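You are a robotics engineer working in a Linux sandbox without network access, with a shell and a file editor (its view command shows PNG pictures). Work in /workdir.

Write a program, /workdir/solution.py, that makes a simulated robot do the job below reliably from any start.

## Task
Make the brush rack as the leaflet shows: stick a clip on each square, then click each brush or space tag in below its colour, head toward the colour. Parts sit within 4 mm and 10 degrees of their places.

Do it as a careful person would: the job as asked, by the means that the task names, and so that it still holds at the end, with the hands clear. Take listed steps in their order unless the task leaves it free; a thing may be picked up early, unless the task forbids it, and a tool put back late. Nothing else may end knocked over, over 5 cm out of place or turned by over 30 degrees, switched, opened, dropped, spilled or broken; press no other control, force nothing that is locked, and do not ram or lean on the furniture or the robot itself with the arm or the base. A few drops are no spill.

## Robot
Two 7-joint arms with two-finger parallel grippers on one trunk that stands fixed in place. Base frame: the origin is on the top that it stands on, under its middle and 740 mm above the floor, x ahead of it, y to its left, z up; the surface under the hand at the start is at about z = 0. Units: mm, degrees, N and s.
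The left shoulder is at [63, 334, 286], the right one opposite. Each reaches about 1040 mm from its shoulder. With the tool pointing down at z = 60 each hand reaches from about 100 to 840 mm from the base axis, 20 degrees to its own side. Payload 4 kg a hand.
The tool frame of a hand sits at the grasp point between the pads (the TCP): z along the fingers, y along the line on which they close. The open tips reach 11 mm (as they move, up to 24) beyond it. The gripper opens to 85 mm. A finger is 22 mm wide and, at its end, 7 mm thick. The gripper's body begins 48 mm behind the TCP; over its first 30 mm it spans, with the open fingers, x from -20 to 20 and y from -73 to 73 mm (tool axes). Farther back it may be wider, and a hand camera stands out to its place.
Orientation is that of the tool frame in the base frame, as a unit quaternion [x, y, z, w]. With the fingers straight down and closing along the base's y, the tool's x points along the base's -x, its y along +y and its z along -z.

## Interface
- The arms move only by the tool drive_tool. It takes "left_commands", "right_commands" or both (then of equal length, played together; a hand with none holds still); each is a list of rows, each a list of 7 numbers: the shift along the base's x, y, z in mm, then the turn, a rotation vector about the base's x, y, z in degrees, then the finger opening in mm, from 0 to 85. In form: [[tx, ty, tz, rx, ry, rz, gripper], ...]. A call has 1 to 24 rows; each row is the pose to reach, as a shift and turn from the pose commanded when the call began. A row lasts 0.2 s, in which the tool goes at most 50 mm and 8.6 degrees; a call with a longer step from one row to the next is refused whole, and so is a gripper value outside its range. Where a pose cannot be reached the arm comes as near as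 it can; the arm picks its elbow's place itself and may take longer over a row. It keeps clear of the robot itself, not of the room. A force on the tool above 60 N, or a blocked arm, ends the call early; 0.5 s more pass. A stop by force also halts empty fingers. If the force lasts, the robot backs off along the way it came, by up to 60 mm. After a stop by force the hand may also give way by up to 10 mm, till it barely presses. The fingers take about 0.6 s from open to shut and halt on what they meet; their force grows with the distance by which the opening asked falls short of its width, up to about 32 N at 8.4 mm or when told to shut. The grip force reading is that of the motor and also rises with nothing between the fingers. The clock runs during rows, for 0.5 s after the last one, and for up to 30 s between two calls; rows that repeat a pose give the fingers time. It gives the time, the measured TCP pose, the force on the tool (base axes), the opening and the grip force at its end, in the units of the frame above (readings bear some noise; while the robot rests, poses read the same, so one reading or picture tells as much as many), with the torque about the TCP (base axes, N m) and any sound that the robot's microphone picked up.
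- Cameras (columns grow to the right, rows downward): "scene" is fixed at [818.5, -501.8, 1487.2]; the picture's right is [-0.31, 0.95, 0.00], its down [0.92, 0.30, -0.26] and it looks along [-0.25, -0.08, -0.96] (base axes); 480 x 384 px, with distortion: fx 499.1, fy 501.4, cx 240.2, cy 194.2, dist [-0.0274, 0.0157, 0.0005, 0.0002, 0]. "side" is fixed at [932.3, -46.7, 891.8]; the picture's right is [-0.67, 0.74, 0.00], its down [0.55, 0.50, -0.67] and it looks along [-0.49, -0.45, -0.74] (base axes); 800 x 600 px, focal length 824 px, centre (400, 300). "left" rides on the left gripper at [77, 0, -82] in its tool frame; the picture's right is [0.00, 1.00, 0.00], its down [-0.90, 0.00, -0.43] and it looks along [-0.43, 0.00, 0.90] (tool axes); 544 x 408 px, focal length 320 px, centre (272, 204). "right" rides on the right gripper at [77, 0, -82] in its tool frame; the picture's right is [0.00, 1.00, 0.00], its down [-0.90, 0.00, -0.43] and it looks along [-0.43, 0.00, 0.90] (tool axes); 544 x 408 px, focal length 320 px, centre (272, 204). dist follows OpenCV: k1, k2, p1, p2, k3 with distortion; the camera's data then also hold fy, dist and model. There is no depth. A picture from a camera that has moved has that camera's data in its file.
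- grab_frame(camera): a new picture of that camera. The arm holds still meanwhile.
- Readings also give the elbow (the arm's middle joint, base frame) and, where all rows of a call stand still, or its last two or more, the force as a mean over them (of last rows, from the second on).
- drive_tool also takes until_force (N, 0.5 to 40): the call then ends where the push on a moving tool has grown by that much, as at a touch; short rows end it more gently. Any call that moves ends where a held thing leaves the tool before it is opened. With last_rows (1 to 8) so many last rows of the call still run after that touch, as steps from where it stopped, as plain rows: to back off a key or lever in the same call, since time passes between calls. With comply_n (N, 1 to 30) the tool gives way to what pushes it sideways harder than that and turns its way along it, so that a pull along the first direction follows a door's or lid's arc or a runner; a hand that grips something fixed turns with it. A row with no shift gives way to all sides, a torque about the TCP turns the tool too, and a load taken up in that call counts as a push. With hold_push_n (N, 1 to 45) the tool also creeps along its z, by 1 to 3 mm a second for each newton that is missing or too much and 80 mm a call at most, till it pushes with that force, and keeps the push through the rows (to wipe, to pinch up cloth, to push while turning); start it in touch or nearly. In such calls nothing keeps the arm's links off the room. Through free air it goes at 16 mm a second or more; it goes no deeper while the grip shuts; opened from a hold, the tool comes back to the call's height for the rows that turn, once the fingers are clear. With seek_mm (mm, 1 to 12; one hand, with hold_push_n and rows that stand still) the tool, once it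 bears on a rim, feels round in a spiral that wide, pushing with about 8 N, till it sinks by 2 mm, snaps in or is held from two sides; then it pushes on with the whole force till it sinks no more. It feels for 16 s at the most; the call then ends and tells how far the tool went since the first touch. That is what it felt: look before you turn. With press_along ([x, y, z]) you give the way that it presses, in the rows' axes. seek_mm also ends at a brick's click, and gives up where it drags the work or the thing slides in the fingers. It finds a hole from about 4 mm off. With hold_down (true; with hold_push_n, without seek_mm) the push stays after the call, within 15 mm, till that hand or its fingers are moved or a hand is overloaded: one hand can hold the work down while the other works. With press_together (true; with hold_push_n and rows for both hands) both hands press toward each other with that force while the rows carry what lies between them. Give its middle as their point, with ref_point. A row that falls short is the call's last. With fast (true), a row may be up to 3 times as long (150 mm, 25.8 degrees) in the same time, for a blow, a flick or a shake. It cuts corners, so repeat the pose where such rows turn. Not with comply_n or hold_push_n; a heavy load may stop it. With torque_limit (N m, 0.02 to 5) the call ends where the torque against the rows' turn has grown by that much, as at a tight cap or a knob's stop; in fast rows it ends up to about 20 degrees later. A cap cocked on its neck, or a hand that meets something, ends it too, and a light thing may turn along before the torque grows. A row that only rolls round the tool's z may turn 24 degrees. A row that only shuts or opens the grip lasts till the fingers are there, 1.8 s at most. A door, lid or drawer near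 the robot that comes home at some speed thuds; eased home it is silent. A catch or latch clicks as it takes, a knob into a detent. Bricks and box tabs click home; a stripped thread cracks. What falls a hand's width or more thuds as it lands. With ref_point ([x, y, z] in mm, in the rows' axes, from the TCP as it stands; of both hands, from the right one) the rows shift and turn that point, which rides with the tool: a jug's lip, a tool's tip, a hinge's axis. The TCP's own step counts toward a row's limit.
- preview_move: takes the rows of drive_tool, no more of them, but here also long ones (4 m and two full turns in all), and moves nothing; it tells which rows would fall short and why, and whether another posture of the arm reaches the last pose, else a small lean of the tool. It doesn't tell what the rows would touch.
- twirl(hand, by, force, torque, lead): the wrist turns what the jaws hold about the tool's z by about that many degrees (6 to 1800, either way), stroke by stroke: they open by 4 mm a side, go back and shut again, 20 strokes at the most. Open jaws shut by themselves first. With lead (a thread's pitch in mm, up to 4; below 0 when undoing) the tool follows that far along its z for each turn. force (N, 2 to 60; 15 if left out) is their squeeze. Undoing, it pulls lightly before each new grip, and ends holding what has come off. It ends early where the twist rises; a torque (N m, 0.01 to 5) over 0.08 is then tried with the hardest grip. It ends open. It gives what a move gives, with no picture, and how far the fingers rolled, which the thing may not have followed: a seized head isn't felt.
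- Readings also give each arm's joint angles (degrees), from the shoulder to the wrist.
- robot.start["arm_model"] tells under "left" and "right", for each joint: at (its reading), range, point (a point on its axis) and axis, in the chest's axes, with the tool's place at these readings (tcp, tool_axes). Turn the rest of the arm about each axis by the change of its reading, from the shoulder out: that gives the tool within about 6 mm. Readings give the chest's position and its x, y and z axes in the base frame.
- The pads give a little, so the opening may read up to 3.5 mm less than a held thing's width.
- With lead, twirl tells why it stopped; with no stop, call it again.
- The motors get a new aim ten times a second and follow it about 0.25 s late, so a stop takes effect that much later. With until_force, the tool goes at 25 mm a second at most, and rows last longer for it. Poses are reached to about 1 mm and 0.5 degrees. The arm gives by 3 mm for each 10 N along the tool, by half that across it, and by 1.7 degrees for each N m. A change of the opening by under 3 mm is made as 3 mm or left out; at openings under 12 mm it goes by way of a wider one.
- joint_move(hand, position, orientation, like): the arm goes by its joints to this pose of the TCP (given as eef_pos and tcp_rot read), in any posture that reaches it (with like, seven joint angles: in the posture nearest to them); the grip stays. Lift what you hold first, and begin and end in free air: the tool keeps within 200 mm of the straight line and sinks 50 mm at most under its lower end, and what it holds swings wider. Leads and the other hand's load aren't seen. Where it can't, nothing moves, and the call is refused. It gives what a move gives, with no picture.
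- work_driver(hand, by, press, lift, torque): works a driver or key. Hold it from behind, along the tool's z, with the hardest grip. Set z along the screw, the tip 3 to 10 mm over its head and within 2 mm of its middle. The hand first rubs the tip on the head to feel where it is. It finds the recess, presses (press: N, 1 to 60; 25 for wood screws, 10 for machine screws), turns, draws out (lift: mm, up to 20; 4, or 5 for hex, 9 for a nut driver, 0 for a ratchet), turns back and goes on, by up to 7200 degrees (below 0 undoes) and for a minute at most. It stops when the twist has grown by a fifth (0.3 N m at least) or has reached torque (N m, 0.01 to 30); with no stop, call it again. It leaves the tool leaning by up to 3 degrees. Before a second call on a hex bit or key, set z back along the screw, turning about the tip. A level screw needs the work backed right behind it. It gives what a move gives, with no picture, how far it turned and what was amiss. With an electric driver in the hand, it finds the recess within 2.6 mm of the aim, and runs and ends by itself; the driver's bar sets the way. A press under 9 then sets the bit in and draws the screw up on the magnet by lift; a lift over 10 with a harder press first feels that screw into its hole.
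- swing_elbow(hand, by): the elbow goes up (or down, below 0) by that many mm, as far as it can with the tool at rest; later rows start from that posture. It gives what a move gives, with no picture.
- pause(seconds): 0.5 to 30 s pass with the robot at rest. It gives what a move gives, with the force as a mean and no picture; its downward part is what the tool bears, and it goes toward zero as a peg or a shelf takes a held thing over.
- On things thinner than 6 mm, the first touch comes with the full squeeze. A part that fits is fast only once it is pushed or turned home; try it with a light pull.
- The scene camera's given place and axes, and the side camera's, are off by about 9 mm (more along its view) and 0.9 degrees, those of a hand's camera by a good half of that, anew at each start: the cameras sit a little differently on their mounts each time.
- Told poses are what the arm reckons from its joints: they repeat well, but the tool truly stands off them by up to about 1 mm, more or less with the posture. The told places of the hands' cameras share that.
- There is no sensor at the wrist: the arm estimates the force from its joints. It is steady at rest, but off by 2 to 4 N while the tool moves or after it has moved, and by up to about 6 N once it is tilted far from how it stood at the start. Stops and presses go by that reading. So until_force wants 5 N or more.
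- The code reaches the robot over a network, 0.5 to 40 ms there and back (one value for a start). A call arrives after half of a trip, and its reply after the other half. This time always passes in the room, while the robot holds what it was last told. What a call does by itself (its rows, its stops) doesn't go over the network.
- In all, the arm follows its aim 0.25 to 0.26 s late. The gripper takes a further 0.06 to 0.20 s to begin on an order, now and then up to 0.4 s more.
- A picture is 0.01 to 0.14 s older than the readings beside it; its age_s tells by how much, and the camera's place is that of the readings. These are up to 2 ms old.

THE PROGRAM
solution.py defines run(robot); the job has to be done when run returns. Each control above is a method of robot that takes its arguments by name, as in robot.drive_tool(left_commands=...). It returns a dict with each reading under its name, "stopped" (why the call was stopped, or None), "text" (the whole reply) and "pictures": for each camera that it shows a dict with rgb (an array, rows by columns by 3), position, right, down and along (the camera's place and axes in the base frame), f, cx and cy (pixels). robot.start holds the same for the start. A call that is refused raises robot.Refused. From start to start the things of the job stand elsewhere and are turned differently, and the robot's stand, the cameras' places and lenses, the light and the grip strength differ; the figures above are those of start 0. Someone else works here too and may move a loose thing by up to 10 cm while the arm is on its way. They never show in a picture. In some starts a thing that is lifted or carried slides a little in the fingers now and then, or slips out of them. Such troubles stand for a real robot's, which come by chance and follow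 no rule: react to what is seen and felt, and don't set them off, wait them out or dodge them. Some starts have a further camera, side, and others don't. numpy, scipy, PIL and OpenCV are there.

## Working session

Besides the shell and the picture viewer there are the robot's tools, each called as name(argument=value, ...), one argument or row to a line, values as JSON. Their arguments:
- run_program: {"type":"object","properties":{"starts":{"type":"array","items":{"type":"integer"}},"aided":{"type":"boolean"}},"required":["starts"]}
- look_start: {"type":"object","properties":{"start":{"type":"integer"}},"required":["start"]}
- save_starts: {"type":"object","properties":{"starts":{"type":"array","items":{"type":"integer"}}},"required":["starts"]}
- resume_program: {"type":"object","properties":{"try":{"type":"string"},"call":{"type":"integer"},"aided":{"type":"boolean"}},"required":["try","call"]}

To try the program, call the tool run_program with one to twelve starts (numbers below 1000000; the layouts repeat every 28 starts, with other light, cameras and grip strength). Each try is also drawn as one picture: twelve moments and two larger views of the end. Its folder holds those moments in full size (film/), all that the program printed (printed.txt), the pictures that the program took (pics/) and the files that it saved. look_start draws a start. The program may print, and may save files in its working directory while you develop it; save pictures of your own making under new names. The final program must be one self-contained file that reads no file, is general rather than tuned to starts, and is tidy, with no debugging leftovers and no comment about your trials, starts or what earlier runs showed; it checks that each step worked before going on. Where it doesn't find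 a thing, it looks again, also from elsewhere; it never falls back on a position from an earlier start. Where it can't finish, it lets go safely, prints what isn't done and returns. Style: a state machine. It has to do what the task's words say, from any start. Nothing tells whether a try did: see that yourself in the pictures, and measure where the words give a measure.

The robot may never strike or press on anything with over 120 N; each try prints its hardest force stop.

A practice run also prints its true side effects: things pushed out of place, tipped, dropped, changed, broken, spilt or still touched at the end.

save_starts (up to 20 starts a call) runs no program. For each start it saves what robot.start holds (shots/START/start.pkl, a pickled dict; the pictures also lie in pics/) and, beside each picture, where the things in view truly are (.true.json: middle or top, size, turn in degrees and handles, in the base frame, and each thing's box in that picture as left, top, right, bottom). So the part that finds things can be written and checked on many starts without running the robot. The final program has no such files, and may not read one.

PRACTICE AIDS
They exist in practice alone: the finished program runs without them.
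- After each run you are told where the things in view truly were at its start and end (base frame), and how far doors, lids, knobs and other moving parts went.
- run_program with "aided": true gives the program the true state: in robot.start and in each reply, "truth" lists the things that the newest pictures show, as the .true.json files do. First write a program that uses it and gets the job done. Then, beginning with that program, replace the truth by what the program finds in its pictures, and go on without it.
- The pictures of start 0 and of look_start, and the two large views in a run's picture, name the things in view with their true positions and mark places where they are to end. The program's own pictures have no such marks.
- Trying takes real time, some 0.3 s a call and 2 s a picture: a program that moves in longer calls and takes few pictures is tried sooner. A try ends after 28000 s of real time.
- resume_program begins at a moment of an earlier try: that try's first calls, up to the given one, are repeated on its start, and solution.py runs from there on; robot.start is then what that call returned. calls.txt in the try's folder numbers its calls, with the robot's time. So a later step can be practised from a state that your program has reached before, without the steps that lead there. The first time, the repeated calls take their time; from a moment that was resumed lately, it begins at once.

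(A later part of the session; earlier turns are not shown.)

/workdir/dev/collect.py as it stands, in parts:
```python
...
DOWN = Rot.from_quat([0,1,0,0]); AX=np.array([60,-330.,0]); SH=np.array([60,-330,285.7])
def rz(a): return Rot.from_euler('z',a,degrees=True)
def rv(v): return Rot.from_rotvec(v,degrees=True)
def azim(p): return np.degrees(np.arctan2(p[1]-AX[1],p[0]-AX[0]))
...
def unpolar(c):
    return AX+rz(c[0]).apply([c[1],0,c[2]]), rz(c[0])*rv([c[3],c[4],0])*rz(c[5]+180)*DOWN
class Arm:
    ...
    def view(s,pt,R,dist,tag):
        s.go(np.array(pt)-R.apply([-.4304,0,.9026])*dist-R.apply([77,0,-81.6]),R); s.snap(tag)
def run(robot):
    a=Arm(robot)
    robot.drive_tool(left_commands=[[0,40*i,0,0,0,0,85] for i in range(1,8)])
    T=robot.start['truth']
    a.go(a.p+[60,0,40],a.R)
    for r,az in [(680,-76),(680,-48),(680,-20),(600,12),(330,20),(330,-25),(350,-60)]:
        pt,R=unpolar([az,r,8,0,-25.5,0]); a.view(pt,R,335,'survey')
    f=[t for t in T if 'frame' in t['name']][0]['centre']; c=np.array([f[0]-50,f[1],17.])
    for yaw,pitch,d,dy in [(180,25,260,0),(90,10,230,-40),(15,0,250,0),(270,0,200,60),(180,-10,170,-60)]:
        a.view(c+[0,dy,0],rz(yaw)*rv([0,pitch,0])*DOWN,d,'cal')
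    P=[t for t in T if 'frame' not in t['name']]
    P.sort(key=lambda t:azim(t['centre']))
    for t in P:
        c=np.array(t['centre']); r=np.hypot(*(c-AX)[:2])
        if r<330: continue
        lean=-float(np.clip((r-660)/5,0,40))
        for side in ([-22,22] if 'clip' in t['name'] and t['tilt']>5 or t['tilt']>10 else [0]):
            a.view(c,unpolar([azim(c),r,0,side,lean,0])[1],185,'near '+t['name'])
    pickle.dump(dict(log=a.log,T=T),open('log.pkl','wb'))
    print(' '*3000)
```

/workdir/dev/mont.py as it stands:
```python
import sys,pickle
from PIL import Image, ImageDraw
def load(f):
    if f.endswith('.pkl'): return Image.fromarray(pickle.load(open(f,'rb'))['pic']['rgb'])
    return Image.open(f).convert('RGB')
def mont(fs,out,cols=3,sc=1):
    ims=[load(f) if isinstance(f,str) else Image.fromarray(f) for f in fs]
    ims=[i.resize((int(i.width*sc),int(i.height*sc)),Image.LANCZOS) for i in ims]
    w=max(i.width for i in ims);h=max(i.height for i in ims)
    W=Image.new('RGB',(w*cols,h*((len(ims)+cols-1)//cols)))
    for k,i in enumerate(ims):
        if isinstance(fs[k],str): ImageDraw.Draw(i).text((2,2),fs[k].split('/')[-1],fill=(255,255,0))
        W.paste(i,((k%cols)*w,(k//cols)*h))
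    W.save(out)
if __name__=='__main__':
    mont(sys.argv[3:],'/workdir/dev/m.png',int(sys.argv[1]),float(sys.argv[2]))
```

run_program(
  starts=[0,5],
  aided=true,
)

```text
start 0: the program ran to its end; ended at 58 s after 55 calls; force stops 0; side effects: none; picture: runs/025_start0/film.png
truly, at the start (base frame, mm): beaded brush frame middle [332.0, -650.0, 15.0], turned 90.0 degrees; adhesive brush clip middle [491.0, -943.0, 15.0], turned 127.0 degrees; adhesive brush clip middle [413.0, -893.0, 15.0], turned -115.0 degrees; adhesive brush clip middle [527.0, -585.0, 15.0], turned 73.0 degrees; adhesive brush clip middle [540.0, -808.0, 15.0], turned 171.0 degrees; adhesive brush clip middle [544.0, -870.0, 15.0], turned 155.0 degrees; adhesive brush clip middle [498.0, -875.0, 15.0], turned -105.0 degrees; adhesive brush clip middle [500.0, -530.0, 15.0], turned 90.0 degrees; adhesive brush clip middle [417.0, -409.0, 15.0], turned -58.0 degrees; ink brush middle [434.0, -226.0, 18.0], turned 164.0 degrees; space tag middle [528.0, -396.0, 14.0], turned -94.0 degrees; ink brush middle [248.0, -1049.0, 20.0], turned 69.0 degrees; ink brush middle [419.0, -345.0, 20.0], turned 94.0 degrees; space tag middle [447.0, -973.0, 14.0], turned 176.0 degrees; ink brush middle [410.0, -1084.0, 17.0], turned 104.0 degrees; ink brush middle [242.0, -230.0, 19.0], turned 96.0 degrees
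truly, at the end (base frame, mm): beaded brush frame middle [332.0, -650.0, 15.0], turned 90.0 degrees; adhesive brush clip middle [491.0, -943.0, 15.0], turned 127.0 degrees; adhesive brush clip middle [413.0, -893.0, 15.0], turned -115.0 degrees; adhesive brush clip middle [527.0, -585.0, 15.0], turned 73.0 degrees; adhesive brush clip middle [540.0, -808.0, 15.0], turned 171.0 degrees; adhesive brush clip middle [544.0, -870.0, 15.0], turned 155.0 degrees; adhesive brush clip middle [498.0, -875.0, 15.0], turned -105.0 degrees; adhesive brush clip middle [500.0, -530.0, 15.0], turned 90.0 degrees; adhesive brush clip middle [417.0, -409.0, 15.0], turned -58.0 degrees; ink brush middle [434.0, -226.0, 18.0], turned 164.0 degrees; space tag middle [528.0, -396.0, 14.0], turned -94.0 degrees; ink brush middle [248.0, -1049.0, 20.0], turned 69.0 degrees; ink brush middle [419.0, -345.0, 20.0], turned 94.0 degrees; space tag middle [447.0, -973.0, 14.0], turned 176.0 degrees; ink brush middle [410.0, -1084.0, 17.0], turned 104.0 degrees; ink brush middle [242.0, -230.0, 19.0], turned 96.0 degrees

start 5: the program ran to its end; ended at 58 s after 51 calls; force stops 0; side effects: none; picture: runs/025_start5/film.png
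truly, at the start (base frame, mm): beaded brush frame middle [332.0, -650.0, 15.0], turned 90.0 degrees; adhesive brush clip middle [393.0, -1035.0, 15.0], turned 169.0 degrees; adhesive brush clip middle [530.0, -887.0, 15.0], turned -165.0 degrees; adhesive brush clip middle [557.0, -710.0, 11.0], turned -5.0 degrees; adhesive brush clip middle [508.0, -518.0, 15.0], turned -175.0 degrees; adhesive brush clip middle [517.0, -421.0, 15.0], turned 127.0 degrees; adhesive brush clip middle [512.0, -556.0, 15.0], turned -83.0 degrees; adhesive brush clip middle [507.0, -259.0, 15.0], turned 34.0 degrees; adhesive brush clip middle [348.0, -338.0, 15.0], turned 62.0 degrees; ink brush middle [279.0, -293.0, 20.0], turned 87.0 degrees; space tag middle [515.0, -342.0, 14.0], turned -91.0 degrees; ink brush middle [249.0, -987.0, 20.0], turned -144.0 degrees; ink brush middle [210.0, -380.0, 17.0], turned 76.0 degrees; space tag middle [341.0, -943.0, 14.0], turned -14.0 degrees; ink brush middle [476.0, -1069.0, 19.0], turned -24.0 degrees; ink brush middle [300.0, -238.0, 20.0], turned -93.0 degrees
truly, at the end (base frame, mm): beaded brush frame middle [332.0, -650.0, 15.0], turned 90.0 degrees; adhesive brush clip middle [393.0, -1035.0, 15.0], turned 169.0 degrees; adhesive brush clip middle [530.0, -887.0, 15.0], turned -165.0 degrees; adhesive brush clip middle [557.0, -710.0, 11.0], turned -5.0 degrees; adhesive brush clip middle [508.0, -518.0, 15.0], turned -175.0 degrees; adhesive brush clip middle [517.0, -421.0, 15.0], turned 127.0 degrees; adhesive brush clip middle [512.0, -556.0, 15.0], turned -83.0 degrees; adhesive brush clip middle [507.0, -259.0, 15.0], turned 34.0 degrees; adhesive brush clip middle [348.0, -338.0, 15.0], turned 62.0 degrees; ink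 brush middle [279.0, -293.0, 20.0], turned 87.0 degrees; space tag middle [515.0, -342.0, 14.0], turned -91.0 degrees; ink brush middle [249.0, -987.0, 20.0], turned -144.0 degrees; ink brush middle [210.0, -380.0, 17.0], turned 76.0 degrees; space tag middle [341.0, -943.0, 14.0], turned -14.0 degrees; ink brush middle [476.0, -1069.0, 19.0], turned -24.0 degrees; ink brush middle [300.0, -238.0, 20.0], turned -93.0 degrees
```

```bash
cd /workdir; ls runs | tail -3; cut -c1-250 runs/025_start0/printed.txt
```

```text
024_start0
025_start0
025_start5
survey polar [-76. 646. 236.  -0. -26.   0.] eef-cmd [-0.4 -0.5 -0.1] cam-cmd [-0.5 -0.6  0. ] ang [-0.12  0.05 -0.  ] [-0.02  0.02  0.07] [-77.1, 32.3, -1.6, 81.4, 1.5, 40.8, -0.9] None
survey polar [-48. 646. 236.   0. -26.   0.] eef-cmd [-0.3 -0.6  0.1] cam-cmd [-0.3 -0.7 -0.1] ang [-0.32  0.23 -0.  ] [-0.38  0.22 -0.28] [-51.6, 32.5, -6.1, 81.3, 6.3, 40.9, -4.8] None
survey polar [-20. 646. 236.  -0. -26.  -0.] eef-cmd [ 0.3  0.6 -0.4] cam-cmd [-0.1  0.4 -0.4] ang [-0.04 -0.1  -0.  ] [-0.01 -0.06  0.17] [-28.2, 33.1, -13.4, 81.1, 12.0, 41.3, -8.7] None
survey polar [ 12. 566. 236.   0. -26.   0.] eef-cmd [-0.   0.2  0. ] cam-cmd [-0.7 -0.1  0.1] ang [-0.05 -0.23 -0.  ] [-0.05 -0.18 -0.25] [-3.5, 24.3, -22.0, 97.5, 17.9, 35.1, -15.3] None
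survey polar [ 20. 296. 236.   0. -26.   0.] eef-cmd [0.1 0.4 0.3] cam-cmd [-0.2 -0.5  0.1] ang [ 0.22 -0.09  0.  ] [ 0.25 -0.02 -0.23] [-12.4, -14.1, -24.0, 137.5, -17.8, 31.1, 20.8] None
survey polar [-25. 296. 236.  -0. -26.   0.] eef-cmd [-0.2  0.1  0.2] cam-cmd [-0.6 -0.3  0. ] ang [ 0.08 -0.09  0.  ] [ 0.09 -0.09 -0.08] [-35.8, -13.1, -7.8, 137.8, -6.2, 29.8, 7.4] None
survey polar [-60. 316. 236.  -0. -26.   0.] eef-cmd [-0.5  0.2  0.2] cam-cmd [-0.7 -0.8 -0.3] ang [ 0.33 -0.05  0.  ] [ 0.3  -0.02  0.02] [-53.8, -10.0, 5.9, 135.8, 1.9, 28.9, -1.7] None
cal polar [-59. 372. 170.  22. -13.  59.] eef-cmd [ 0.5 -0.3 -0.6] cam-cmd [ 0.1  0.  -0.6] ang [-0.3   0.07  0.  ] [-0.25  0.04  0.06] [-72.8, 16.4, 8.5, 123.1, -40.7, 43.9, 111.7] None
cal polar [-58. 423. 145.  -5.  -9. -32.] eef-cmd [0.5 0.6 0.5] cam-cmd [-0.1  0.   0.4] ang [ 0.06 -0.1  -0.03] [ 0.1  -0.02 -0.24] [-23.2, 25.9, 42.1, 114.6, -19.9, 38.3, -14.4] None
cal polar [ -60.  380.  161.    0.    0. -105.] eef-cmd [ 0.1  0.5 -0.7] cam-cmd [-0.3  0.9 -0.7] ang [-0.26 -0.01 -0.12] [-0.24  0.08 -0.07] [-15.2, 30.4, 63.4, 113.4, -32.9, 56.4, -70.4] None
cal polar [-48. 335. 116.   0.   0. 138.] eef-cmd [ 0.2 -0.2 -0.4] cam-cmd [-0.2 -0.5 -0.5] ang [-0.15 -0.01  0.  ] [-0.16  0.16  0.16] [-53.7, 21.1, -6.5, 122.8, 4.3, 36.2, 134.3] None
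cal polar [-59. 445.  88.  -9.   5.  59.] eef-cmd [ 0.6 -0.2 -0.4] cam-cmd [ 0.1 -0.6 -0.3] ang [ 0.04 -0.04 -0.03] [-0.   -0.02 -0.  ] [-38.1, 38.9, 23.5, 99.0, -7.9, 50.2, 62.8] None
near ink brush polar [-75. 721. 103.   0. -17.   0.] eef-cmd [-0.8 -0.8 -0.6] cam-cmd [-0.8 -0.8 -0.6] ang [-0.05  0.04  0.01] [-0.02  0.08 -0.05] [-61.5, 57.8, 34.0, 59.6, -35.9, 54.5, 19.7] None
near ink brush polar [-65. 785.  89.   0. -34.   0.] eef-cmd [-0.4  0.2 -0. ] cam-cmd [-0.2 -0.1 -0.3] ang [-0.08  0.12 -0.02] [-0.    0.18  0.1 ] [-54.0, 57.5, 23.7, 68.3, -41.9, 26.6, 29.2] None
near space tag polar [-59. 726.  96.  -0. -18.  -0.] eef-cmd [-0.2 -0.1  0. ] cam-cmd [-0.1 -0.2 -0.2] ang [-0.    0.16  0.02] [0.03 0.23 0.09] [-45.7, 57.6, 31.5, 60.7, -34.5, 51.3, 19.3] None
near adhesive brush clip polar [-58. 666. 100.  -0.  -1.   0.] eef-cmd [-0.3 -0.5 -0.7] cam-cmd [-0.6 -0.6 -0.7] ang [-0.1  -0.07 -0.  ] [-0.12  0.05 -0.09] [-46.7, 60.8, 32.5, 49.3, -29.0, 75.1, 13.5] None
near adhesive brush clip polar [-55. 726.  97.   0. -18.   0.] eef-cmd [-0.6 -0.9 -0.2] cam-cmd [-0.4 -1.  -0.1] ang [-0.01  0.14  0.02] [-0.02  0.12  0.13] [-42.4, 57.4, 30.0, 60.3, -32.7, 51.4, 18.5] None
near adhesive brush clip polar [-51. 690. 100.  -0.  -8.  -0.] eef-cmd [-0.2  0.2  0.3] cam-cmd [-0.3 -0.2  0.3] ang [-0.03 -0.1  -0.02] [-0.07 -0.01  0.03] [-39.8, 58.6, 30.2, 54.2, -28.8, 65.3, 14.6] None
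near adhesive brush clip polar [-48. 708.  99.  -0. -13.  -0.] eef-cmd [-0.7 -1.2  0.4] cam-cmd [-0.8 -1.3  0.3] ang [-0.03  0.06  0.01] [-0.06  0.11  0.14] [-36.0, 57.9, 30.6, 57.3, -31.0, 58.3, 16.6] None
near adhesive brush clip polar [-45. 675. 100.   0.  -3.   0.] eef-cmd [-0.9 -0.6 -0.9] cam-cmd [-1.5 -0.4 -0.6] ang [-0.04 -0.28 -0.07] [-0.02 -0.23 -0.04] [-34.1, 59.7, 30.2, 51.5, -27.9, 70.9, 13.6] None
near adhesive brush clip polar [-29. 535. 100.   0.   0.   0.] eef-cmd [-0.4  0.4 -0.5] cam-cmd [-0.8  0.1 -0.2] ang [-0.11 -0.26 -0.01] [-0.17 -0.19 -0.08] [-12.6, 43.9, 27.9, 85.7, -23.1, 55.9, 18.1] None
near adhesive brush clip polar [-24. 486. 100.   0.   0.   0.] eef-cmd [-0.6 -0.8  0. ] cam-cmd [-1.4 -1.3  0.2] ang [-0.04 -0.32 -0.05] [-0.07 -0.34 -0.15] [-7.6, 38.6, 26.8, 96.4, -21.6, 50.0, 18.8] None
near adhesive brush clip polar [-12. 368. 100.   0.   0.   0.] eef-cmd [-0.7 -0.1  0.1] cam-cmd [-1.7 -0.6  0.2] ang [ 0.09 -0.31 -0.07] [ 0.09 -0.24 -0.15] [6.2, 26.9, 25.5, 119.2, -18.9, 37.5, 19.4] None
near space tag polar [ -8. 475.  99.   0.   0.  -0.] eef-cmd [-0.8 -0.2 -0.6] cam-cmd [-0.9 -0.5 -0.8] ang [0.01 0.08 0.  ] [-0.11  0.12 -0.23] [6.9, 37.3, 23.2, 98.3, -18.5, 48.4, 16.3] None
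near ink brush polar [ -2. 362. 105.   0.   0.  -0.] eef-cmd [ 0.5 -0.4 -0.4] cam-cmd [ 0.1 -1.  -0.4] ang [ 0.18 -0.04 -0.09] [ 0.11 -0.   -0.13] [13.7, 25.5, 21.8, 119.5, -15.4, 37.6, 16.0] None
near ink brush polar [ 16. 391. 103.   0.   0.   0.] eef-cmd [0.5 0.3 0. ] cam-cmd [ 0.3  0.1 -0.1] ang [ 0.02  0.02 -0.01] [-0.13  0.1  -0.25] [28.4, 28.1, 17.7, 114.2, -12.8, 39.6, 12.6] None
                                                                                                                                                                                                                                                          
```

```bash
cd /workdir && cat > dev/showlog.py <<'EOF'
import sys,pickle
sys.path.insert(0,'/workdir/dev')
from mont import mont
d=pickle.load(open(sys.argv[1]+'/log.pkl','rb'))['log']
a,b=int(sys.argv[2]),int(sys.argv[3])
mont([e['pic']['rgb'] for e in d[a:b]],'/workdir/dev/m.png',int(sys.argv[4]),float(sys.argv[5]))
EOF
python3 dev/showlog.py runs/025_start5 0 12 4 0.85
```

```text
(no output)
```

View /workdir/dev/m.png

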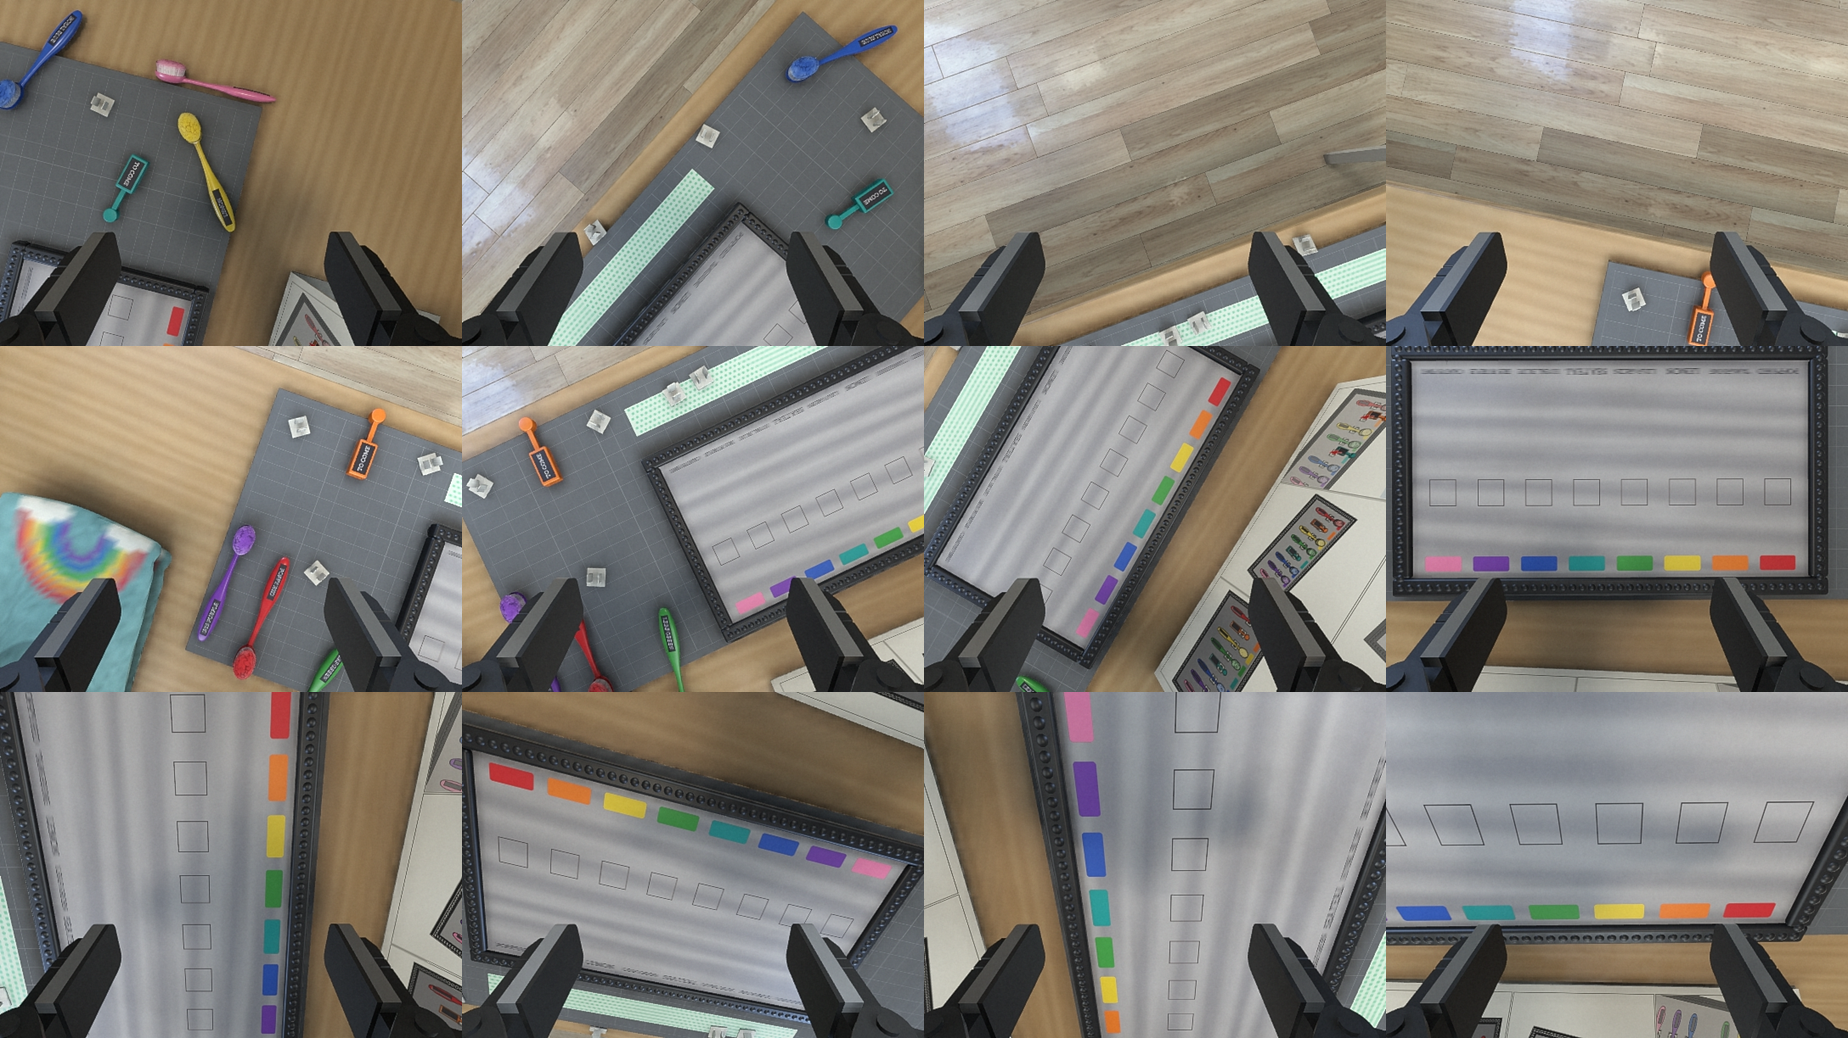

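```bash
cd /workdir && python3 - <<'EOF'
s=open('dev/collect.py').read()
s=s.replace('''def run(robot):''','''def ok(p,R):
    z=R.apply([0,0,1]); w=p-309.5*z-SH; d=np.linalg.norm(w); h=np.hypot(*w[:2])
    if not(262<d<718) or h<130 or w[:2]@(p-SH)[:2]<0: return False
    el=np.arctan2(w[2],h)+np.arccos((420.8**2+d*d-314.3**2)/(2*420.8*d))
    e=420.8*np.array([*(w[:2]/h*np.cos(el)),np.sin(el)])
    return np.degrees(np.arccos((w-e)@z/314.3))<110
def look(a,pt,dist,pref,tag,side=0):
    pt=np.array(pt,float)
    for lean in sorted(np.arange(-50.5,36,2.5),key=lambda l:abs(l-pref)):
        R=unpolar([azim(pt),1,0,side,lean,0])[1]
        if ok(pt-R.apply([-.4304,0,.9026])*dist-R.apply([77,0,-81.6]),R): a.view(pt,R,dist,tag); return
    print('no view',pt)
def run(robot):''')
i=s.index('    for r,az in [(680'); 
s=s[:i]+'''    f=np.array([t for t in T if 'frame' in t['name']][0]['centre']); c=np.array([f[0]-50,f[1],17.])
    look(a,unpolar([-50,400,8,0,0,0])[0],380,-25.5,'find')
    for yaw,pitch,d,dy in [(180,25,260,0),(90,10,230,-40),(15,0,250,0),(270,0,200,60),(180,-10,170,-60)]:
        a.view(c+[0,dy,0],rz(yaw)*rv([0,pitch,0])*DOWN,d,'cal')
    for u,v,pref in [(-60,-380,-25.5),(130,-370,-25.5),(130,-120,-25.5),(140,130,-25.5),(140,390,-25.5),(-80,340,-10)]:
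        look(a,[f[0]+u,f[1]+v,8],335,pref,'survey')
    P=[t for t in T if 'frame' not in t['name']]
    P.sort(key=lambda t:-azim(t['centre']))
    for t in P:
        for side in ([-22,22] if t['tilt']>6 else [0]):
            look(a,t['centre'],170 if 'clip' in t['name'] else 200,0,'near '+t['name'],side)
    pickle.dump(dict(log=a.log,T=T),open('log.pkl','wb'))
    print(' '*3000)
'''
open('dev/collect.py','w').write(s)
EOF
cp dev/collect.py solution.py
```

```text
(no output)
```

run_program(
  starts=[1,3,7,11,13,16,20,21,22,24],
  aided=true,
)

```text
start 1: the program ran to its end; ended at 73 s after 63 calls; force stops 0; side effects: none; picture: runs/026_start1/film.png
truly, at the start (base frame, mm): beaded brush frame middle [332.0, -650.0, 15.0], turned 90.0 degrees; adhesive brush clip middle [558.0, -900.0, 11.0], turned -141.0 degrees; adhesive brush clip middle [541.0, -565.0, 15.0], turned -22.0 degrees; adhesive brush clip middle [519.0, -435.0, 15.0], turned -175.0 degrees; adhesive brush clip middle [559.0, -854.0, 11.0], turned -161.0 degrees; adhesive brush clip middle [477.0, -875.0, 15.0], turned -10.0 degrees; adhesive brush clip middle [507.0, -657.0, 15.0], turned 21.0 degrees; adhesive brush clip middle [500.0, -530.0, 15.0], turned 90.0 degrees; adhesive brush clip middle [405.0, -228.0, 15.0], turned -136.0 degrees; ink brush middle [290.0, -274.0, 20.0], turned 91.0 degrees; space tag middle [508.0, -299.0, 14.0], turned 128.0 degrees; ink brush middle [314.0, -961.0, 20.0], turned 88.0 degrees; ink brush middle [310.0, -401.0, 20.0], turned 88.0 degrees; space tag middle [464.0, -1003.0, 14.0], turned 56.0 degrees; ink brush middle [353.0, -1084.0, 16.0], turned 71.0 degrees; ink brush middle [305.0, -339.0, 20.0], turned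 92.0 degrees
truly, at the end (base frame, mm): beaded brush frame middle [332.0, -650.0, 15.0], turned 90.0 degrees; adhesive brush clip middle [558.0, -900.0, 11.0], turned -141.0 degrees; adhesive brush clip middle [541.0, -565.0, 15.0], turned -22.0 degrees; adhesive brush clip middle [519.0, -435.0, 15.0], turned -175.0 degrees; adhesive brush clip middle [559.0, -854.0, 11.0], turned -161.0 degrees; adhesive brush clip middle [477.0, -875.0, 15.0], turned -10.0 degrees; adhesive brush clip middle [507.0, -657.0, 15.0], turned 21.0 degrees; adhesive brush clip middle [500.0, -530.0, 15.0], turned 90.0 degrees; adhesive brush clip middle [405.0, -228.0, 15.0], turned -136.0 degrees; ink brush middle [290.0, -274.0, 20.0], turned 91.0 degrees; space tag middle [508.0, -299.0, 14.0], turned 128.0 degrees; ink brush middle [314.0, -961.0, 20.0], turned 88.0 degrees; ink brush middle [310.0, -401.0, 20.0], turned 88.0 degrees; space tag middle [464.0, -1003.0, 14.0], turned 56.0 degrees; ink brush middle [353.0, -1084.0, 16.0], turned 71.0 degrees; ink brush middle [305.0, -339.0, 20.0], turned 92.0 degrees

start 3: the program ran to its end; ended at 67 s after 61 calls; force stops 0; side effects: none; picture: runs/026_start3/film.png
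truly, at the start (base frame, mm): beaded brush frame middle [327.0, -663.0, 15.0], turned 89.0 degrees; adhesive brush clip middle [504.0, -577.0, 15.0], turned 21.0 degrees; adhesive brush clip middle [545.0, -979.0, 11.0], turned 64.0 degrees; adhesive brush clip middle [524.0, -703.0, 15.0], turned 60.0 degrees; adhesive brush clip middle [548.0, -807.0, 11.0], turned -5.0 degrees; adhesive brush clip middle [490.0, -852.0, 15.0], turned -8.0 degrees; adhesive brush clip middle [542.0, -325.0, 15.0], turned 10.0 degrees; adhesive brush clip middle [457.0, -411.0, 15.0], turned 83.0 degrees; adhesive brush clip middle [500.0, -301.0, 15.0], turned 59.0 degrees; ink brush middle [269.0, -261.0, 20.0], turned -110.0 degrees; space tag middle [411.0, -233.0, 14.0], turned 22.0 degrees; ink brush middle [357.0, -1084.0, 20.0], turned 85.0 degrees; ink brush middle [327.0, -403.0, 20.0], turned 89.0 degrees; space tag middle [453.0, -923.0, 14.0], turned 70.0 degrees; ink brush middle [405.0, -1022.0, 20.0], turned -106.0 degrees; ink brush middle [306.0, -352.0, 20.0], turned 91.0 degrees
truly, at the end (base frame, mm): beaded brush frame middle [327.0, -663.0, 15.0], turned 89.0 degrees; adhesive brush clip middle [504.0, -577.0, 15.0], turned 21.0 degrees; adhesive brush clip middle [545.0, -979.0, 11.0], turned 64.0 degrees; adhesive brush clip middle [524.0, -703.0, 15.0], turned 60.0 degrees; adhesive brush clip middle [548.0, -807.0, 11.0], turned -5.0 degrees; adhesive brush clip middle [490.0, -852.0, 15.0], turned -8.0 degrees; adhesive brush clip middle [542.0, -325.0, 15.0], turned 10.0 degrees; adhesive brush clip middle [457.0, -411.0, 15.0], turned 83.0 degrees; adhesive brush clip middle [500.0, -301.0, 15.0], turned 59.0 degrees; ink brush middle [269.0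, -261.0, 20.0], turned -110.0 degrees; space tag middle [411.0, -233.0, 14.0], turned 22.0 degrees; ink brush middle [357.0, -1084.0, 20.0], turned 85.0 degrees; ink brush middle [327.0, -403.0, 20.0], turned 89.0 degrees; space tag middle [453.0, -923.0, 14.0], turned 70.0 degrees; ink brush middle [405.0, -1022.0, 20.0], turned -106.0 degrees; ink brush middle [306.0, -352.0, 20.0], turned 91.0 degrees

start 7: the program ran to its end; ended at 66 s after 63 calls; force stops 0; side effects: none; picture: runs/026_start7/film.png
truly, at the start (base frame, mm): beaded brush frame middle [326.0, -643.0, 15.0], turned 90.0 degrees; adhesive brush clip middle [328.0, -1083.0, 11.0], turned -109.0 degrees; adhesive brush clip middle [454.0, -931.0, 15.0], turned 166.0 degrees; adhesive brush clip middle [532.0, -876.0, 15.0], turned 110.0 degrees; adhesive brush clip middle [546.0, -768.0, 13.0], turned 146.0 degrees; adhesive brush clip middle [519.0, -615.0, 15.0], turned -170.0 degrees; adhesive brush clip middle [487.0, -673.0, 15.0], turned 139.0 degrees; adhesive brush clip middle [449.0, -289.0, 15.0], turned 7.0 degrees; adhesive brush clip middle [480.0, -719.0, 15.0], turned 91.0 degrees; ink brush middle [397.0, -227.0, 20.0], turned -88.0 degrees; space tag middle [508.0, -548.0, 14.0], turned 76.0 degrees; ink brush middle [381.0, -1099.0, 16.0], turned -7.0 degrees; ink brush middle [303.0, -393.0, 20.0], turned 88.0 degrees; space tag middle [440.0, -1022.0, 14.0], turned 10.0 degrees; ink brush middle [236.0, -1057.0, 18.0], turned 136.0 degrees; ink brush middle [298.0, -332.0, 20.0], turned 92.0 degrees
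truly, at the end (base frame, mm): beaded brush frame middle [326.0, -643.0, 15.0], turned 90.0 degrees; adhesive brush clip middle [328.0, -1083.0, 11.0], turned -109.0 degrees; adhesive brush clip middle [454.0, -931.0, 15.0], turned 166.0 degrees; adhesive brush clip middle [532.0, -876.0, 15.0], turned 110.0 degrees; adhesive brush clip middle [546.0, -768.0, 13.0], turned 146.0 degrees; adhesive brush clip middle [519.0, -615.0, 15.0], turned -170.0 degrees; adhesive brush clip middle [487.0, -673.0, 15.0], turned 139.0 degrees; adhesive brush clip middle [449.0, -289.0, 15.0], turned 7.0 degrees; adhesive brush clip middle [480.0, -719.0, 15.0], turned 91.0 degrees; ink brush middle [397.0, -227.0, 20.0], turned -88.0 degrees; space tag middle [508.0, -548.0, 14.0], turned 76.0 degrees; ink brush middle [381.0, -1099.0, 16.0], turned -7.0 degrees; ink brush middle [303.0, -393.0, 20.0], turned 88.0 degrees; space tag middle [440.0, -1022.0, 14.0], turned 10.0 degrees; ink brush middle [236.0, -1057.0, 18.0], turned 136.0 degrees; ink brush middle [298.0, -332.0, 20.0], turned 92.0 degrees

start 11: the program ran to its end; ended at 63 s after 59 calls; force stops 0; side effects: none; picture: runs/026_start11/film.png
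truly, at the start (base frame, mm): beaded brush frame middle [332.0, -650.0, 15.0], turned 90.0 degrees; adhesive brush clip middle [528.0, -923.0, 15.0], turned 33.0 degrees; adhesive brush clip middle [551.0, -785.0, 13.0], turned -28.0 degrees; adhesive brush clip middle [544.0, -643.0, 15.0], turned 101.0 degrees; adhesive brush clip middle [502.0, -565.0, 15.0], turned 2.0 degrees; adhesive brush clip middle [539.0, -507.0, 15.0], turned -161.0 degrees; adhesive brush clip middle [560.0, -704.0, 7.0], turned -25.0 degrees; adhesive brush clip middle [495.0, -258.0, 15.0], turned -76.0 degrees; adhesive brush clip middle [427.0, -302.0, 15.0], turned -151.0 degrees; ink brush middle [315.0, -281.0, 20.0], turned 87.0 degrees; space tag middle [520.0, -383.0, 14.0], turned 118.0 degrees; ink brush middle [483.0, -1035.0, 20.0], turned -120.0 degrees; ink brush middle [310.0, -401.0, 20.0], turned 88.0 degrees; space tag middle [317.0, -953.0, 14.0], turned 84.0 degrees; ink brush middle [277.0, -1091.0, 16.0], turned 30.0 degrees; ink brush middle [305.0, -339.0, 20.0], turned 92.0 degrees
truly, at the end (base frame, mm): beaded brush frame middle [332.0, -650.0, 15.0], turned 90.0 degrees; adhesive brush clip middle [528.0, -923.0, 15.0], turned 33.0 degrees; adhesive brush clip middle [551.0, -785.0, 13.0], turned -28.0 degrees; adhesive brush clip middle [544.0, -643.0, 15.0], turned 101.0 degrees; adhesive brush clip middle [502.0, -565.0, 15.0], turned 2.0 degrees; adhesive brush clip middle [539.0, -507.0, 15.0], turned -161.0 degrees; adhesive brush clip middle [560.0, -704.0, 7.0], turned -25.0 degrees; adhesive brush clip middle [495.0, -258.0, 15.0], turned -76.0 degrees; adhesive brush clip middle [427.0, -302.0, 15.0], turned -151.0 degrees; ink brush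 middle [315.0, -281.0, 20.0], turned 87.0 degrees; space tag middle [520.0, -383.0, 14.0], turned 118.0 degrees; ink brush middle [483.0, -1035.0, 20.0], turned -120.0 degrees; ink brush middle [310.0, -401.0, 20.0], turned 88.0 degrees; space tag middle [317.0, -953.0, 14.0], turned 84.0 degrees; ink brush middle [277.0, -1091.0, 16.0], turned 30.0 degrees; ink brush middle [305.0, -339.0, 20.0], turned 92.0 degrees

start 13: the program ran to its end; ended at 62 s after 57 calls; force stops 0; side effects: none; picture: runs/026_start13/film.png
truly, at the start (base frame, mm): beaded brush frame middle [332.0, -650.0, 15.0], turned 90.0 degrees; adhesive brush clip middle [440.0, -1072.0, 15.0], turned -147.0 degrees; adhesive brush clip middle [485.0, -1045.0, 15.0], turned 60.0 degrees; adhesive brush clip middle [538.0, -481.0, 15.0], turned -169.0 degrees; adhesive brush clip middle [484.0, -587.0, 15.0], turned -83.0 degrees; adhesive brush clip middle [542.0, -840.0, 15.0], turned -48.0 degrees; adhesive brush clip middle [274.0, -374.0, 15.0], turned 48.0 degrees; adhesive brush clip middle [529.0, -565.0, 15.0], turned -54.0 degrees; adhesive brush clip middle [475.0, -293.0, 15.0], turned 46.0 degrees; ink brush middle [315.0, -281.0, 20.0], turned 87.0 degrees; space tag middle [438.0, -351.0, 14.0], turned 86.0 degrees; ink brush middle [315.0, -961.0, 20.0], turned 88.0 degrees; ink brush middle [368.0, -238.0, 20.0], turned -92.0 degrees; space tag middle [507.0, -962.0, 14.0], turned 128.0 degrees; ink brush middle [323.0, -1081.0, 17.0], turned 121.0 degrees; ink brush middle [194.0, -336.0, 12.0], turned 179.0 degrees
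truly, at the end (base frame, mm): beaded brush frame middle [332.0, -650.0, 15.0], turned 90.0 degrees; adhesive brush clip middle [440.0, -1072.0, 15.0], turned -147.0 degrees; adhesive brush clip middle [485.0, -1045.0, 15.0], turned 60.0 degrees; adhesive brush clip middle [538.0, -481.0, 15.0], turned -169.0 degrees; adhesive brush clip middle [484.0, -587.0, 15.0], turned -83.0 degrees; adhesive brush clip middle [542.0, -840.0, 15.0], turned -48.0 degrees; adhesive brush clip middle [274.0, -374.0, 15.0], turned 48.0 degrees; adhesive brush clip middle [529.0, -565.0, 15.0], turned -54.0 degrees; adhesive brush clip middle [475.0, -293.0, 15.0], turned 46.0 degrees; ink brush middle [315.0, -281.0, 20.0], turned 87.0 degrees; space tag middle [438.0, -351.0, 14.0], turned 86.0 degrees; ink brush middle [315.0, -961.0, 20.0], turned 88.0 degrees; ink brush middle [368.0, -238.0, 20.0], turned -92.0 degrees; space tag middle [507.0, -962.0, 14.0], turned 128.0 degrees; ink brush middle [323.0, -1081.0, 17.0], turned 121.0 degrees; ink brush middle [194.0, -336.0, 12.0], turned 179.0 degrees

start 16: the program ran to its end; ended at 67 s after 61 calls; force stops 0; side effects: none; picture: runs/026_start16/film.png
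truly, at the start (base frame, mm): beaded brush frame middle [326.0, -661.0, 15.0], turned 89.0 degrees; adhesive brush clip middle [546.0, -644.0, 13.0], turned 106.0 degrees; adhesive brush clip middle [479.0, -913.0, 15.0], turned -79.0 degrees; adhesive brush clip middle [539.0, -574.0, 15.0], turned 135.0 degrees; adhesive brush clip middle [536.0, -427.0, 15.0], turned -144.0 degrees; adhesive brush clip middle [411.0, -928.0, 15.0], turned -170.0 degrees; adhesive brush clip middle [416.0, -364.0, 15.0], turned -138.0 degrees; adhesive brush clip middle [362.0, -287.0, 15.0], turned -138.0 degrees; adhesive brush clip middle [495.0, -422.0, 15.0], turned 30.0 degrees; ink brush middle [433.0, -259.0, 20.0], turned -176.0 degrees; space tag middle [531.0, -369.0, 14.0], turned 88.0 degrees; ink brush middle [204.0, -1032.0, 19.0], turned -156.0 degrees; ink brush middle [307.0, -411.0, 20.0], turned 87.0 degrees; space tag middle [498.0, -1023.0, 14.0], turned -82.0 degrees; ink brush middle [344.0, -1082.0, 18.0], turned -128.0 degrees; ink brush middle [244.0, -302.0, 20.0], turned -64.0 degrees
truly, at the end (base frame, mm): beaded brush frame middle [326.0, -661.0, 15.0], turned 89.0 degrees; adhesive brush clip middle [546.0, -644.0, 13.0], turned 106.0 degrees; adhesive brush clip middle [479.0, -913.0, 15.0], turned -79.0 degrees; adhesive brush clip middle [539.0, -574.0, 15.0], turned 135.0 degrees; adhesive brush clip middle [536.0, -427.0, 15.0], turned -144.0 degrees; adhesive brush clip middle [411.0, -928.0, 15.0], turned -170.0 degrees; adhesive brush clip middle [416.0, -364.0, 15.0], turned -138.0 degrees; adhesive brush clip middle [362.0, -287.0, 15.0], turned -138.0 degrees; adhesive brush clip middle [495.0, -422.0, 15.0], turned 30.0 degrees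; ink brush middle [433.0, -259.0, 20.0], turned -176.0 degrees; space tag middle [531.0, -369.0, 14.0], turned 88.0 degrees; ink brush middle [204.0, -1032.0, 19.0], turned -156.0 degrees; ink brush middle [307.0, -411.0, 20.0], turned 87.0 degrees; space tag middle [498.0, -1023.0, 14.0], turned -82.0 degrees; ink brush middle [344.0, -1082.0, 18.0], turned -128.0 degrees; ink brush middle [244.0, -302.0, 20.0], turned -64.0 degrees

start 20: the program ran to its end; ended at 73 s after 65 calls; force stops 0; side effects: none; picture: runs/026_start20/film.png
truly, at the start (base frame, mm): beaded brush frame middle [332.0, -650.0, 15.0], turned 90.0 degrees; adhesive brush clip middle [407.0, -1000.0, 15.0], turned 178.0 degrees; adhesive brush clip middle [507.0, -880.0, 15.0], turned 19.0 degrees; adhesive brush clip middle [510.0, -760.0, 15.0], turned -113.0 degrees; adhesive brush clip middle [513.0, -829.0, 15.0], turned -141.0 degrees; adhesive brush clip middle [509.0, -485.0, 15.0], turned -86.0 degrees; adhesive brush clip middle [552.0, -695.0, 12.0], turned -158.0 degrees; adhesive brush clip middle [551.0, -478.0, 13.0], turned -141.0 degrees; adhesive brush clip middle [558.0, -358.0, 11.0], turned 54.0 degrees; ink brush middle [399.0, -259.0, 20.0], turned 98.0 degrees; space tag middle [476.0, -386.0, 14.0], turned 170.0 degrees; ink brush middle [230.0, -1004.0, 20.0], turned -83.0 degrees; ink brush middle [310.0, -401.0, 20.0], turned 88.0 degrees; space tag middle [515.0, -956.0, 14.0], turned 8.0 degrees; ink brush middle [262.0, -1077.0, 18.0], turned 112.0 degrees; ink brush middle [236.0, -352.0, 20.0], turned -96.0 degrees
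truly, at the end (base frame, mm): beaded brush frame middle [332.0, -650.0, 15.0], turned 90.0 degrees; adhesive brush clip middle [407.0, -1000.0, 15.0], turned 178.0 degrees; adhesive brush clip middle [507.0, -880.0, 15.0], turned 19.0 degrees; adhesive brush clip middle [510.0, -760.0, 15.0], turned -113.0 degrees; adhesive brush clip middle [513.0, -829.0, 15.0], turned -141.0 degrees; adhesive brush clip middle [509.0, -485.0, 15.0], turned -86.0 degrees; adhesive brush clip middle [552.0, -695.0, 12.0], turned -158.0 degrees; adhesive brush clip middle [551.0, -478.0, 13.0], turned -141.0 degrees; adhesive brush clip middle [558.0, -358.0, 11.0], turned 54.0 degrees; ink brush middle [399.0, -259.0, 20.0], turned 98.0 degrees; space tag middle [476.0, -386.0, 14.0], turned 170.0 degrees; ink brush middle [230.0, -1004.0, 20.0], turned -83.0 degrees; ink brush middle [310.0, -401.0, 20.0], turned 88.0 degrees; space tag middle [515.0, -956.0, 14.0], turned 8.0 degrees; ink brush middle [262.0, -1077.0, 18.0], turned 112.0 degrees; ink brush middle [236.0, -352.0, 20.0], turned -96.0 degrees

start 21: the program ran to its end; ended at 68 s after 65 calls; force stops 0; side effects: none; picture: runs/026_start21/film.png
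truly, at the start (base frame, mm): beaded brush frame middle [330.0, -651.0, 15.0], turned 91.0 degrees; adhesive brush clip middle [452.0, -902.0, 15.0], turned 89.0 degrees; adhesive brush clip middle [557.0, -662.0, 11.0], turned 164.0 degrees; adhesive brush clip middle [480.0, -521.0, 15.0], turned 123.0 degrees; adhesive brush clip middle [425.0, -415.0, 15.0], turned 150.0 degrees; adhesive brush clip middle [480.0, -843.0, 15.0], turned 163.0 degrees; adhesive brush clip middle [505.0, -425.0, 15.0], turned 143.0 degrees; adhesive brush clip middle [530.0, -588.0, 15.0], turned -16.0 degrees; adhesive brush clip middle [549.0, -437.0, 12.0], turned -21.0 degrees; ink brush middle [316.0, -287.0, 20.0], turned -80.0 degrees; space tag middle [463.0, -310.0, 14.0], turned 140.0 degrees; ink brush middle [384.0, -948.0, 20.0], turned -96.0 degrees; ink brush middle [305.0, -402.0, 20.0], turned 89.0 degrees; space tag middle [374.0, -1089.0, 11.0], turned 74.0 degrees; ink brush middle [200.0, -1095.0, 6.0], turned -139.0 degrees; ink brush middle [300.0, -341.0, 20.0], turned 93.0 degrees
truly, at the end (base frame, mm): beaded brush frame middle [330.0, -651.0, 15.0], turned 91.0 degrees; adhesive brush clip middle [452.0, -902.0, 15.0], turned 89.0 degrees; adhesive brush clip middle [557.0, -662.0, 11.0], turned 164.0 degrees; adhesive brush clip middle [480.0, -521.0, 15.0], turned 123.0 degrees; adhesive brush clip middle [425.0, -415.0, 15.0], turned 150.0 degrees; adhesive brush clip middle [480.0, -843.0, 15.0], turned 163.0 degrees; adhesive brush clip middle [505.0, -425.0, 15.0], turned 143.0 degrees; adhesive brush clip middle [530.0, -588.0, 15.0], turned -16.0 degrees; adhesive brush clip middle [549.0, -437.0, 12.0], turned -21.0 degrees; ink brush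 middle [316.0, -287.0, 20.0], turned -80.0 degrees; space tag middle [463.0, -310.0, 14.0], turned 140.0 degrees; ink brush middle [384.0, -948.0, 20.0], turned -96.0 degrees; ink brush middle [305.0, -402.0, 20.0], turned 89.0 degrees; space tag middle [374.0, -1089.0, 11.0], turned 74.0 degrees; ink brush middle [200.0, -1095.0, 6.0], turned -139.0 degrees; ink brush middle [300.0, -341.0, 20.0], turned 93.0 degrees

start 22: the program ran to its end; ended at 69 s after 65 calls; force stops 0; side effects: none; picture: runs/026_start22/film.png
truly, at the start (base frame, mm): beaded brush frame middle [326.0, -654.0, 15.0], turned 90.0 degrees; adhesive brush clip middle [532.0, -552.0, 15.0], turned 161.0 degrees; adhesive brush clip middle [313.0, -940.0, 15.0], turned -144.0 degrees; adhesive brush clip middle [550.0, -618.0, 11.0], turned 93.0 degrees; adhesive brush clip middle [496.0, -612.0, 15.0], turned 54.0 degrees; adhesive brush clip middle [504.0, -809.0, 15.0], turned -150.0 degrees; adhesive brush clip middle [543.0, -673.0, 13.0], turned 36.0 degrees; adhesive brush clip middle [552.0, -763.0, 10.0], turned 174.0 degrees; adhesive brush clip middle [369.0, -274.0, 15.0], turned -84.0 degrees; ink brush middle [442.0, -342.0, 20.0], turned -166.0 degrees; space tag middle [190.0, -348.0, 10.0], turned 179.0 degrees; ink brush middle [417.0, -1060.0, 20.0], turned 1.0 degrees; ink brush middle [303.0, -405.0, 20.0], turned 88.0 degrees; space tag middle [529.0, -978.0, 14.0], turned 166.0 degrees; ink brush middle [243.0, -1061.0, 20.0], turned -59.0 degrees; ink brush middle [298.0, -344.0, 20.0], turned 92.0 degrees
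truly, at the end (base frame, mm): beaded brush frame middle [326.0, -654.0, 15.0], turned 90.0 degrees; adhesive brush clip middle [532.0, -552.0, 15.0], turned 161.0 degrees; adhesive brush clip middle [313.0, -940.0, 15.0], turned -144.0 degrees; adhesive brush clip middle [550.0, -618.0, 11.0], turned 93.0 degrees; adhesive brush clip middle [496.0, -612.0, 15.0], turned 54.0 degrees; adhesive brush clip middle [504.0, -809.0, 15.0], turned -150.0 degrees; adhesive brush clip middle [543.0, -673.0, 13.0], turned 36.0 degrees; adhesive brush clip middle [552.0, -763.0, 10.0], turned 174.0 degrees; adhesive brush clip middle [369.0, -274.0, 15.0], turned -84.0 degrees; ink brush middle [442.0, -342.0, 20.0], turned -166.0 degrees; space tag middle [190.0, -348.0, 10.0], turned 179.0 degrees; ink brush middle [417.0, -1060.0, 20.0], turned 1.0 degrees; ink brush middle [303.0, -405.0, 20.0], turned 88.0 degrees; space tag middle [529.0, -978.0, 14.0], turned 166.0 degrees; ink brush middle [243.0, -1061.0, 20.0], turned -59.0 degrees; ink brush middle [298.0, -344.0, 20.0], turned 92.0 degrees

start 24: the program ran to its end; ended at 67 s after 59 calls; force stops 0; side effects: none; picture: runs/026_start24/film.png
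truly, at the start (base frame, mm): beaded brush frame middle [332.0, -700.0, 15.0], turned 90.0 degrees; adhesive brush clip middle [447.0, -944.0, 15.0], turned 8.0 degrees; adhesive brush clip middle [530.0, -1076.0, 15.0], turned -101.0 degrees; adhesive brush clip middle [512.0, -736.0, 15.0], turned -63.0 degrees; adhesive brush clip middle [517.0, -475.0, 15.0], turned -57.0 degrees; adhesive brush clip middle [484.0, -679.0, 15.0], turned -110.0 degrees; adhesive brush clip middle [559.0, -347.0, 11.0], turned 75.0 degrees; adhesive brush clip middle [500.0, -614.0, 15.0], turned 50.0 degrees; adhesive brush clip middle [380.0, -282.0, 15.0], turned -136.0 degrees; ink brush middle [315.0, -331.0, 20.0], turned 87.0 degrees; space tag middle [466.0, -332.0, 14.0], turned 69.0 degrees; ink brush middle [170.0, -1028.0, 16.0], turned -90.0 degrees; ink brush middle [310.0, -451.0, 20.0], turned 88.0 degrees; space tag middle [506.0, -914.0, 14.0], turned 157.0 degrees; ink brush middle [209.0, -1118.0, 18.0], turned -48.0 degrees; ink brush middle [194.0, -344.0, 12.0], turned 1.0 degrees
truly, at the end (base frame, mm): beaded brush frame middle [332.0, -700.0, 15.0], turned 90.0 degrees; adhesive brush clip middle [447.0, -944.0, 15.0], turned 8.0 degrees; adhesive brush clip middle [530.0, -1076.0, 15.0], turned -101.0 degrees; adhesive brush clip middle [512.0, -736.0, 15.0], turned -63.0 degrees; adhesive brush clip middle [517.0, -475.0, 15.0], turned -57.0 degrees; adhesive brush clip middle [484.0, -679.0, 15.0], turned -110.0 degrees; adhesive brush clip middle [559.0, -347.0, 11.0], turned 75.0 degrees; adhesive brush clip middle [500.0, -614.0, 15.0], turned 50.0 degrees; adhesive brush clip middle [380.0, -282.0, 15.0], turned -136.0 degrees; ink brush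 middle [315.0, -331.0, 20.0], turned 87.0 degrees; space tag middle [466.0, -332.0, 14.0], turned 69.0 degrees; ink brush middle [170.0, -1028.0, 16.0], turned -90.0 degrees; ink brush middle [310.0, -451.0, 20.0], turned 88.0 degrees; space tag middle [506.0, -914.0, 14.0], turned 157.0 degrees; ink brush middle [209.0, -1118.0, 18.0], turned -48.0 degrees; ink brush middle [194.0, -344.0, 12.0], turned 1.0 degrees
```

```bash
cd /workdir; grep -h '^\[\|no view' runs/026*/printed.txt | cut -c1-250
```

```text
(no output)
```

```bash
cd /workdir && cat > dev/data.py <<'EOF'
import pickle,glob,re,sys
sys.path.insert(0,'/workdir/dev'); sys.path.insert(0,'/workdir')
def logs():
    out={}
    for f in sorted(glob.glob('/workdir/runs/02[56]_*/log.pkl')):
        out[int(re.search(r'start(\d+)',f).group(1))]=pickle.load(open(f,'rb'))
    return dict(sorted(out.items()))
EOF
python3 - <<'EOF'
import sys; sys.path.insert(0,'/workdir/dev')
from data import *; from mont import mont
D=logs()
ims=[]
for s in [1,3,7,11,13,16,20,21,22,24]: ims+=[D[s]['log'][6]['pic']['rgb']]
for s in [13,22,24]: ims+=[D[s]['log'][11]['pic']['rgb']]
for s in [3,11,22]: ims+=[D[s]['log'][8]['pic']['rgb']]
mont(ims,'/workdir/dev/m.png',4,0.9)
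EOF
```

```text
(no output)
```

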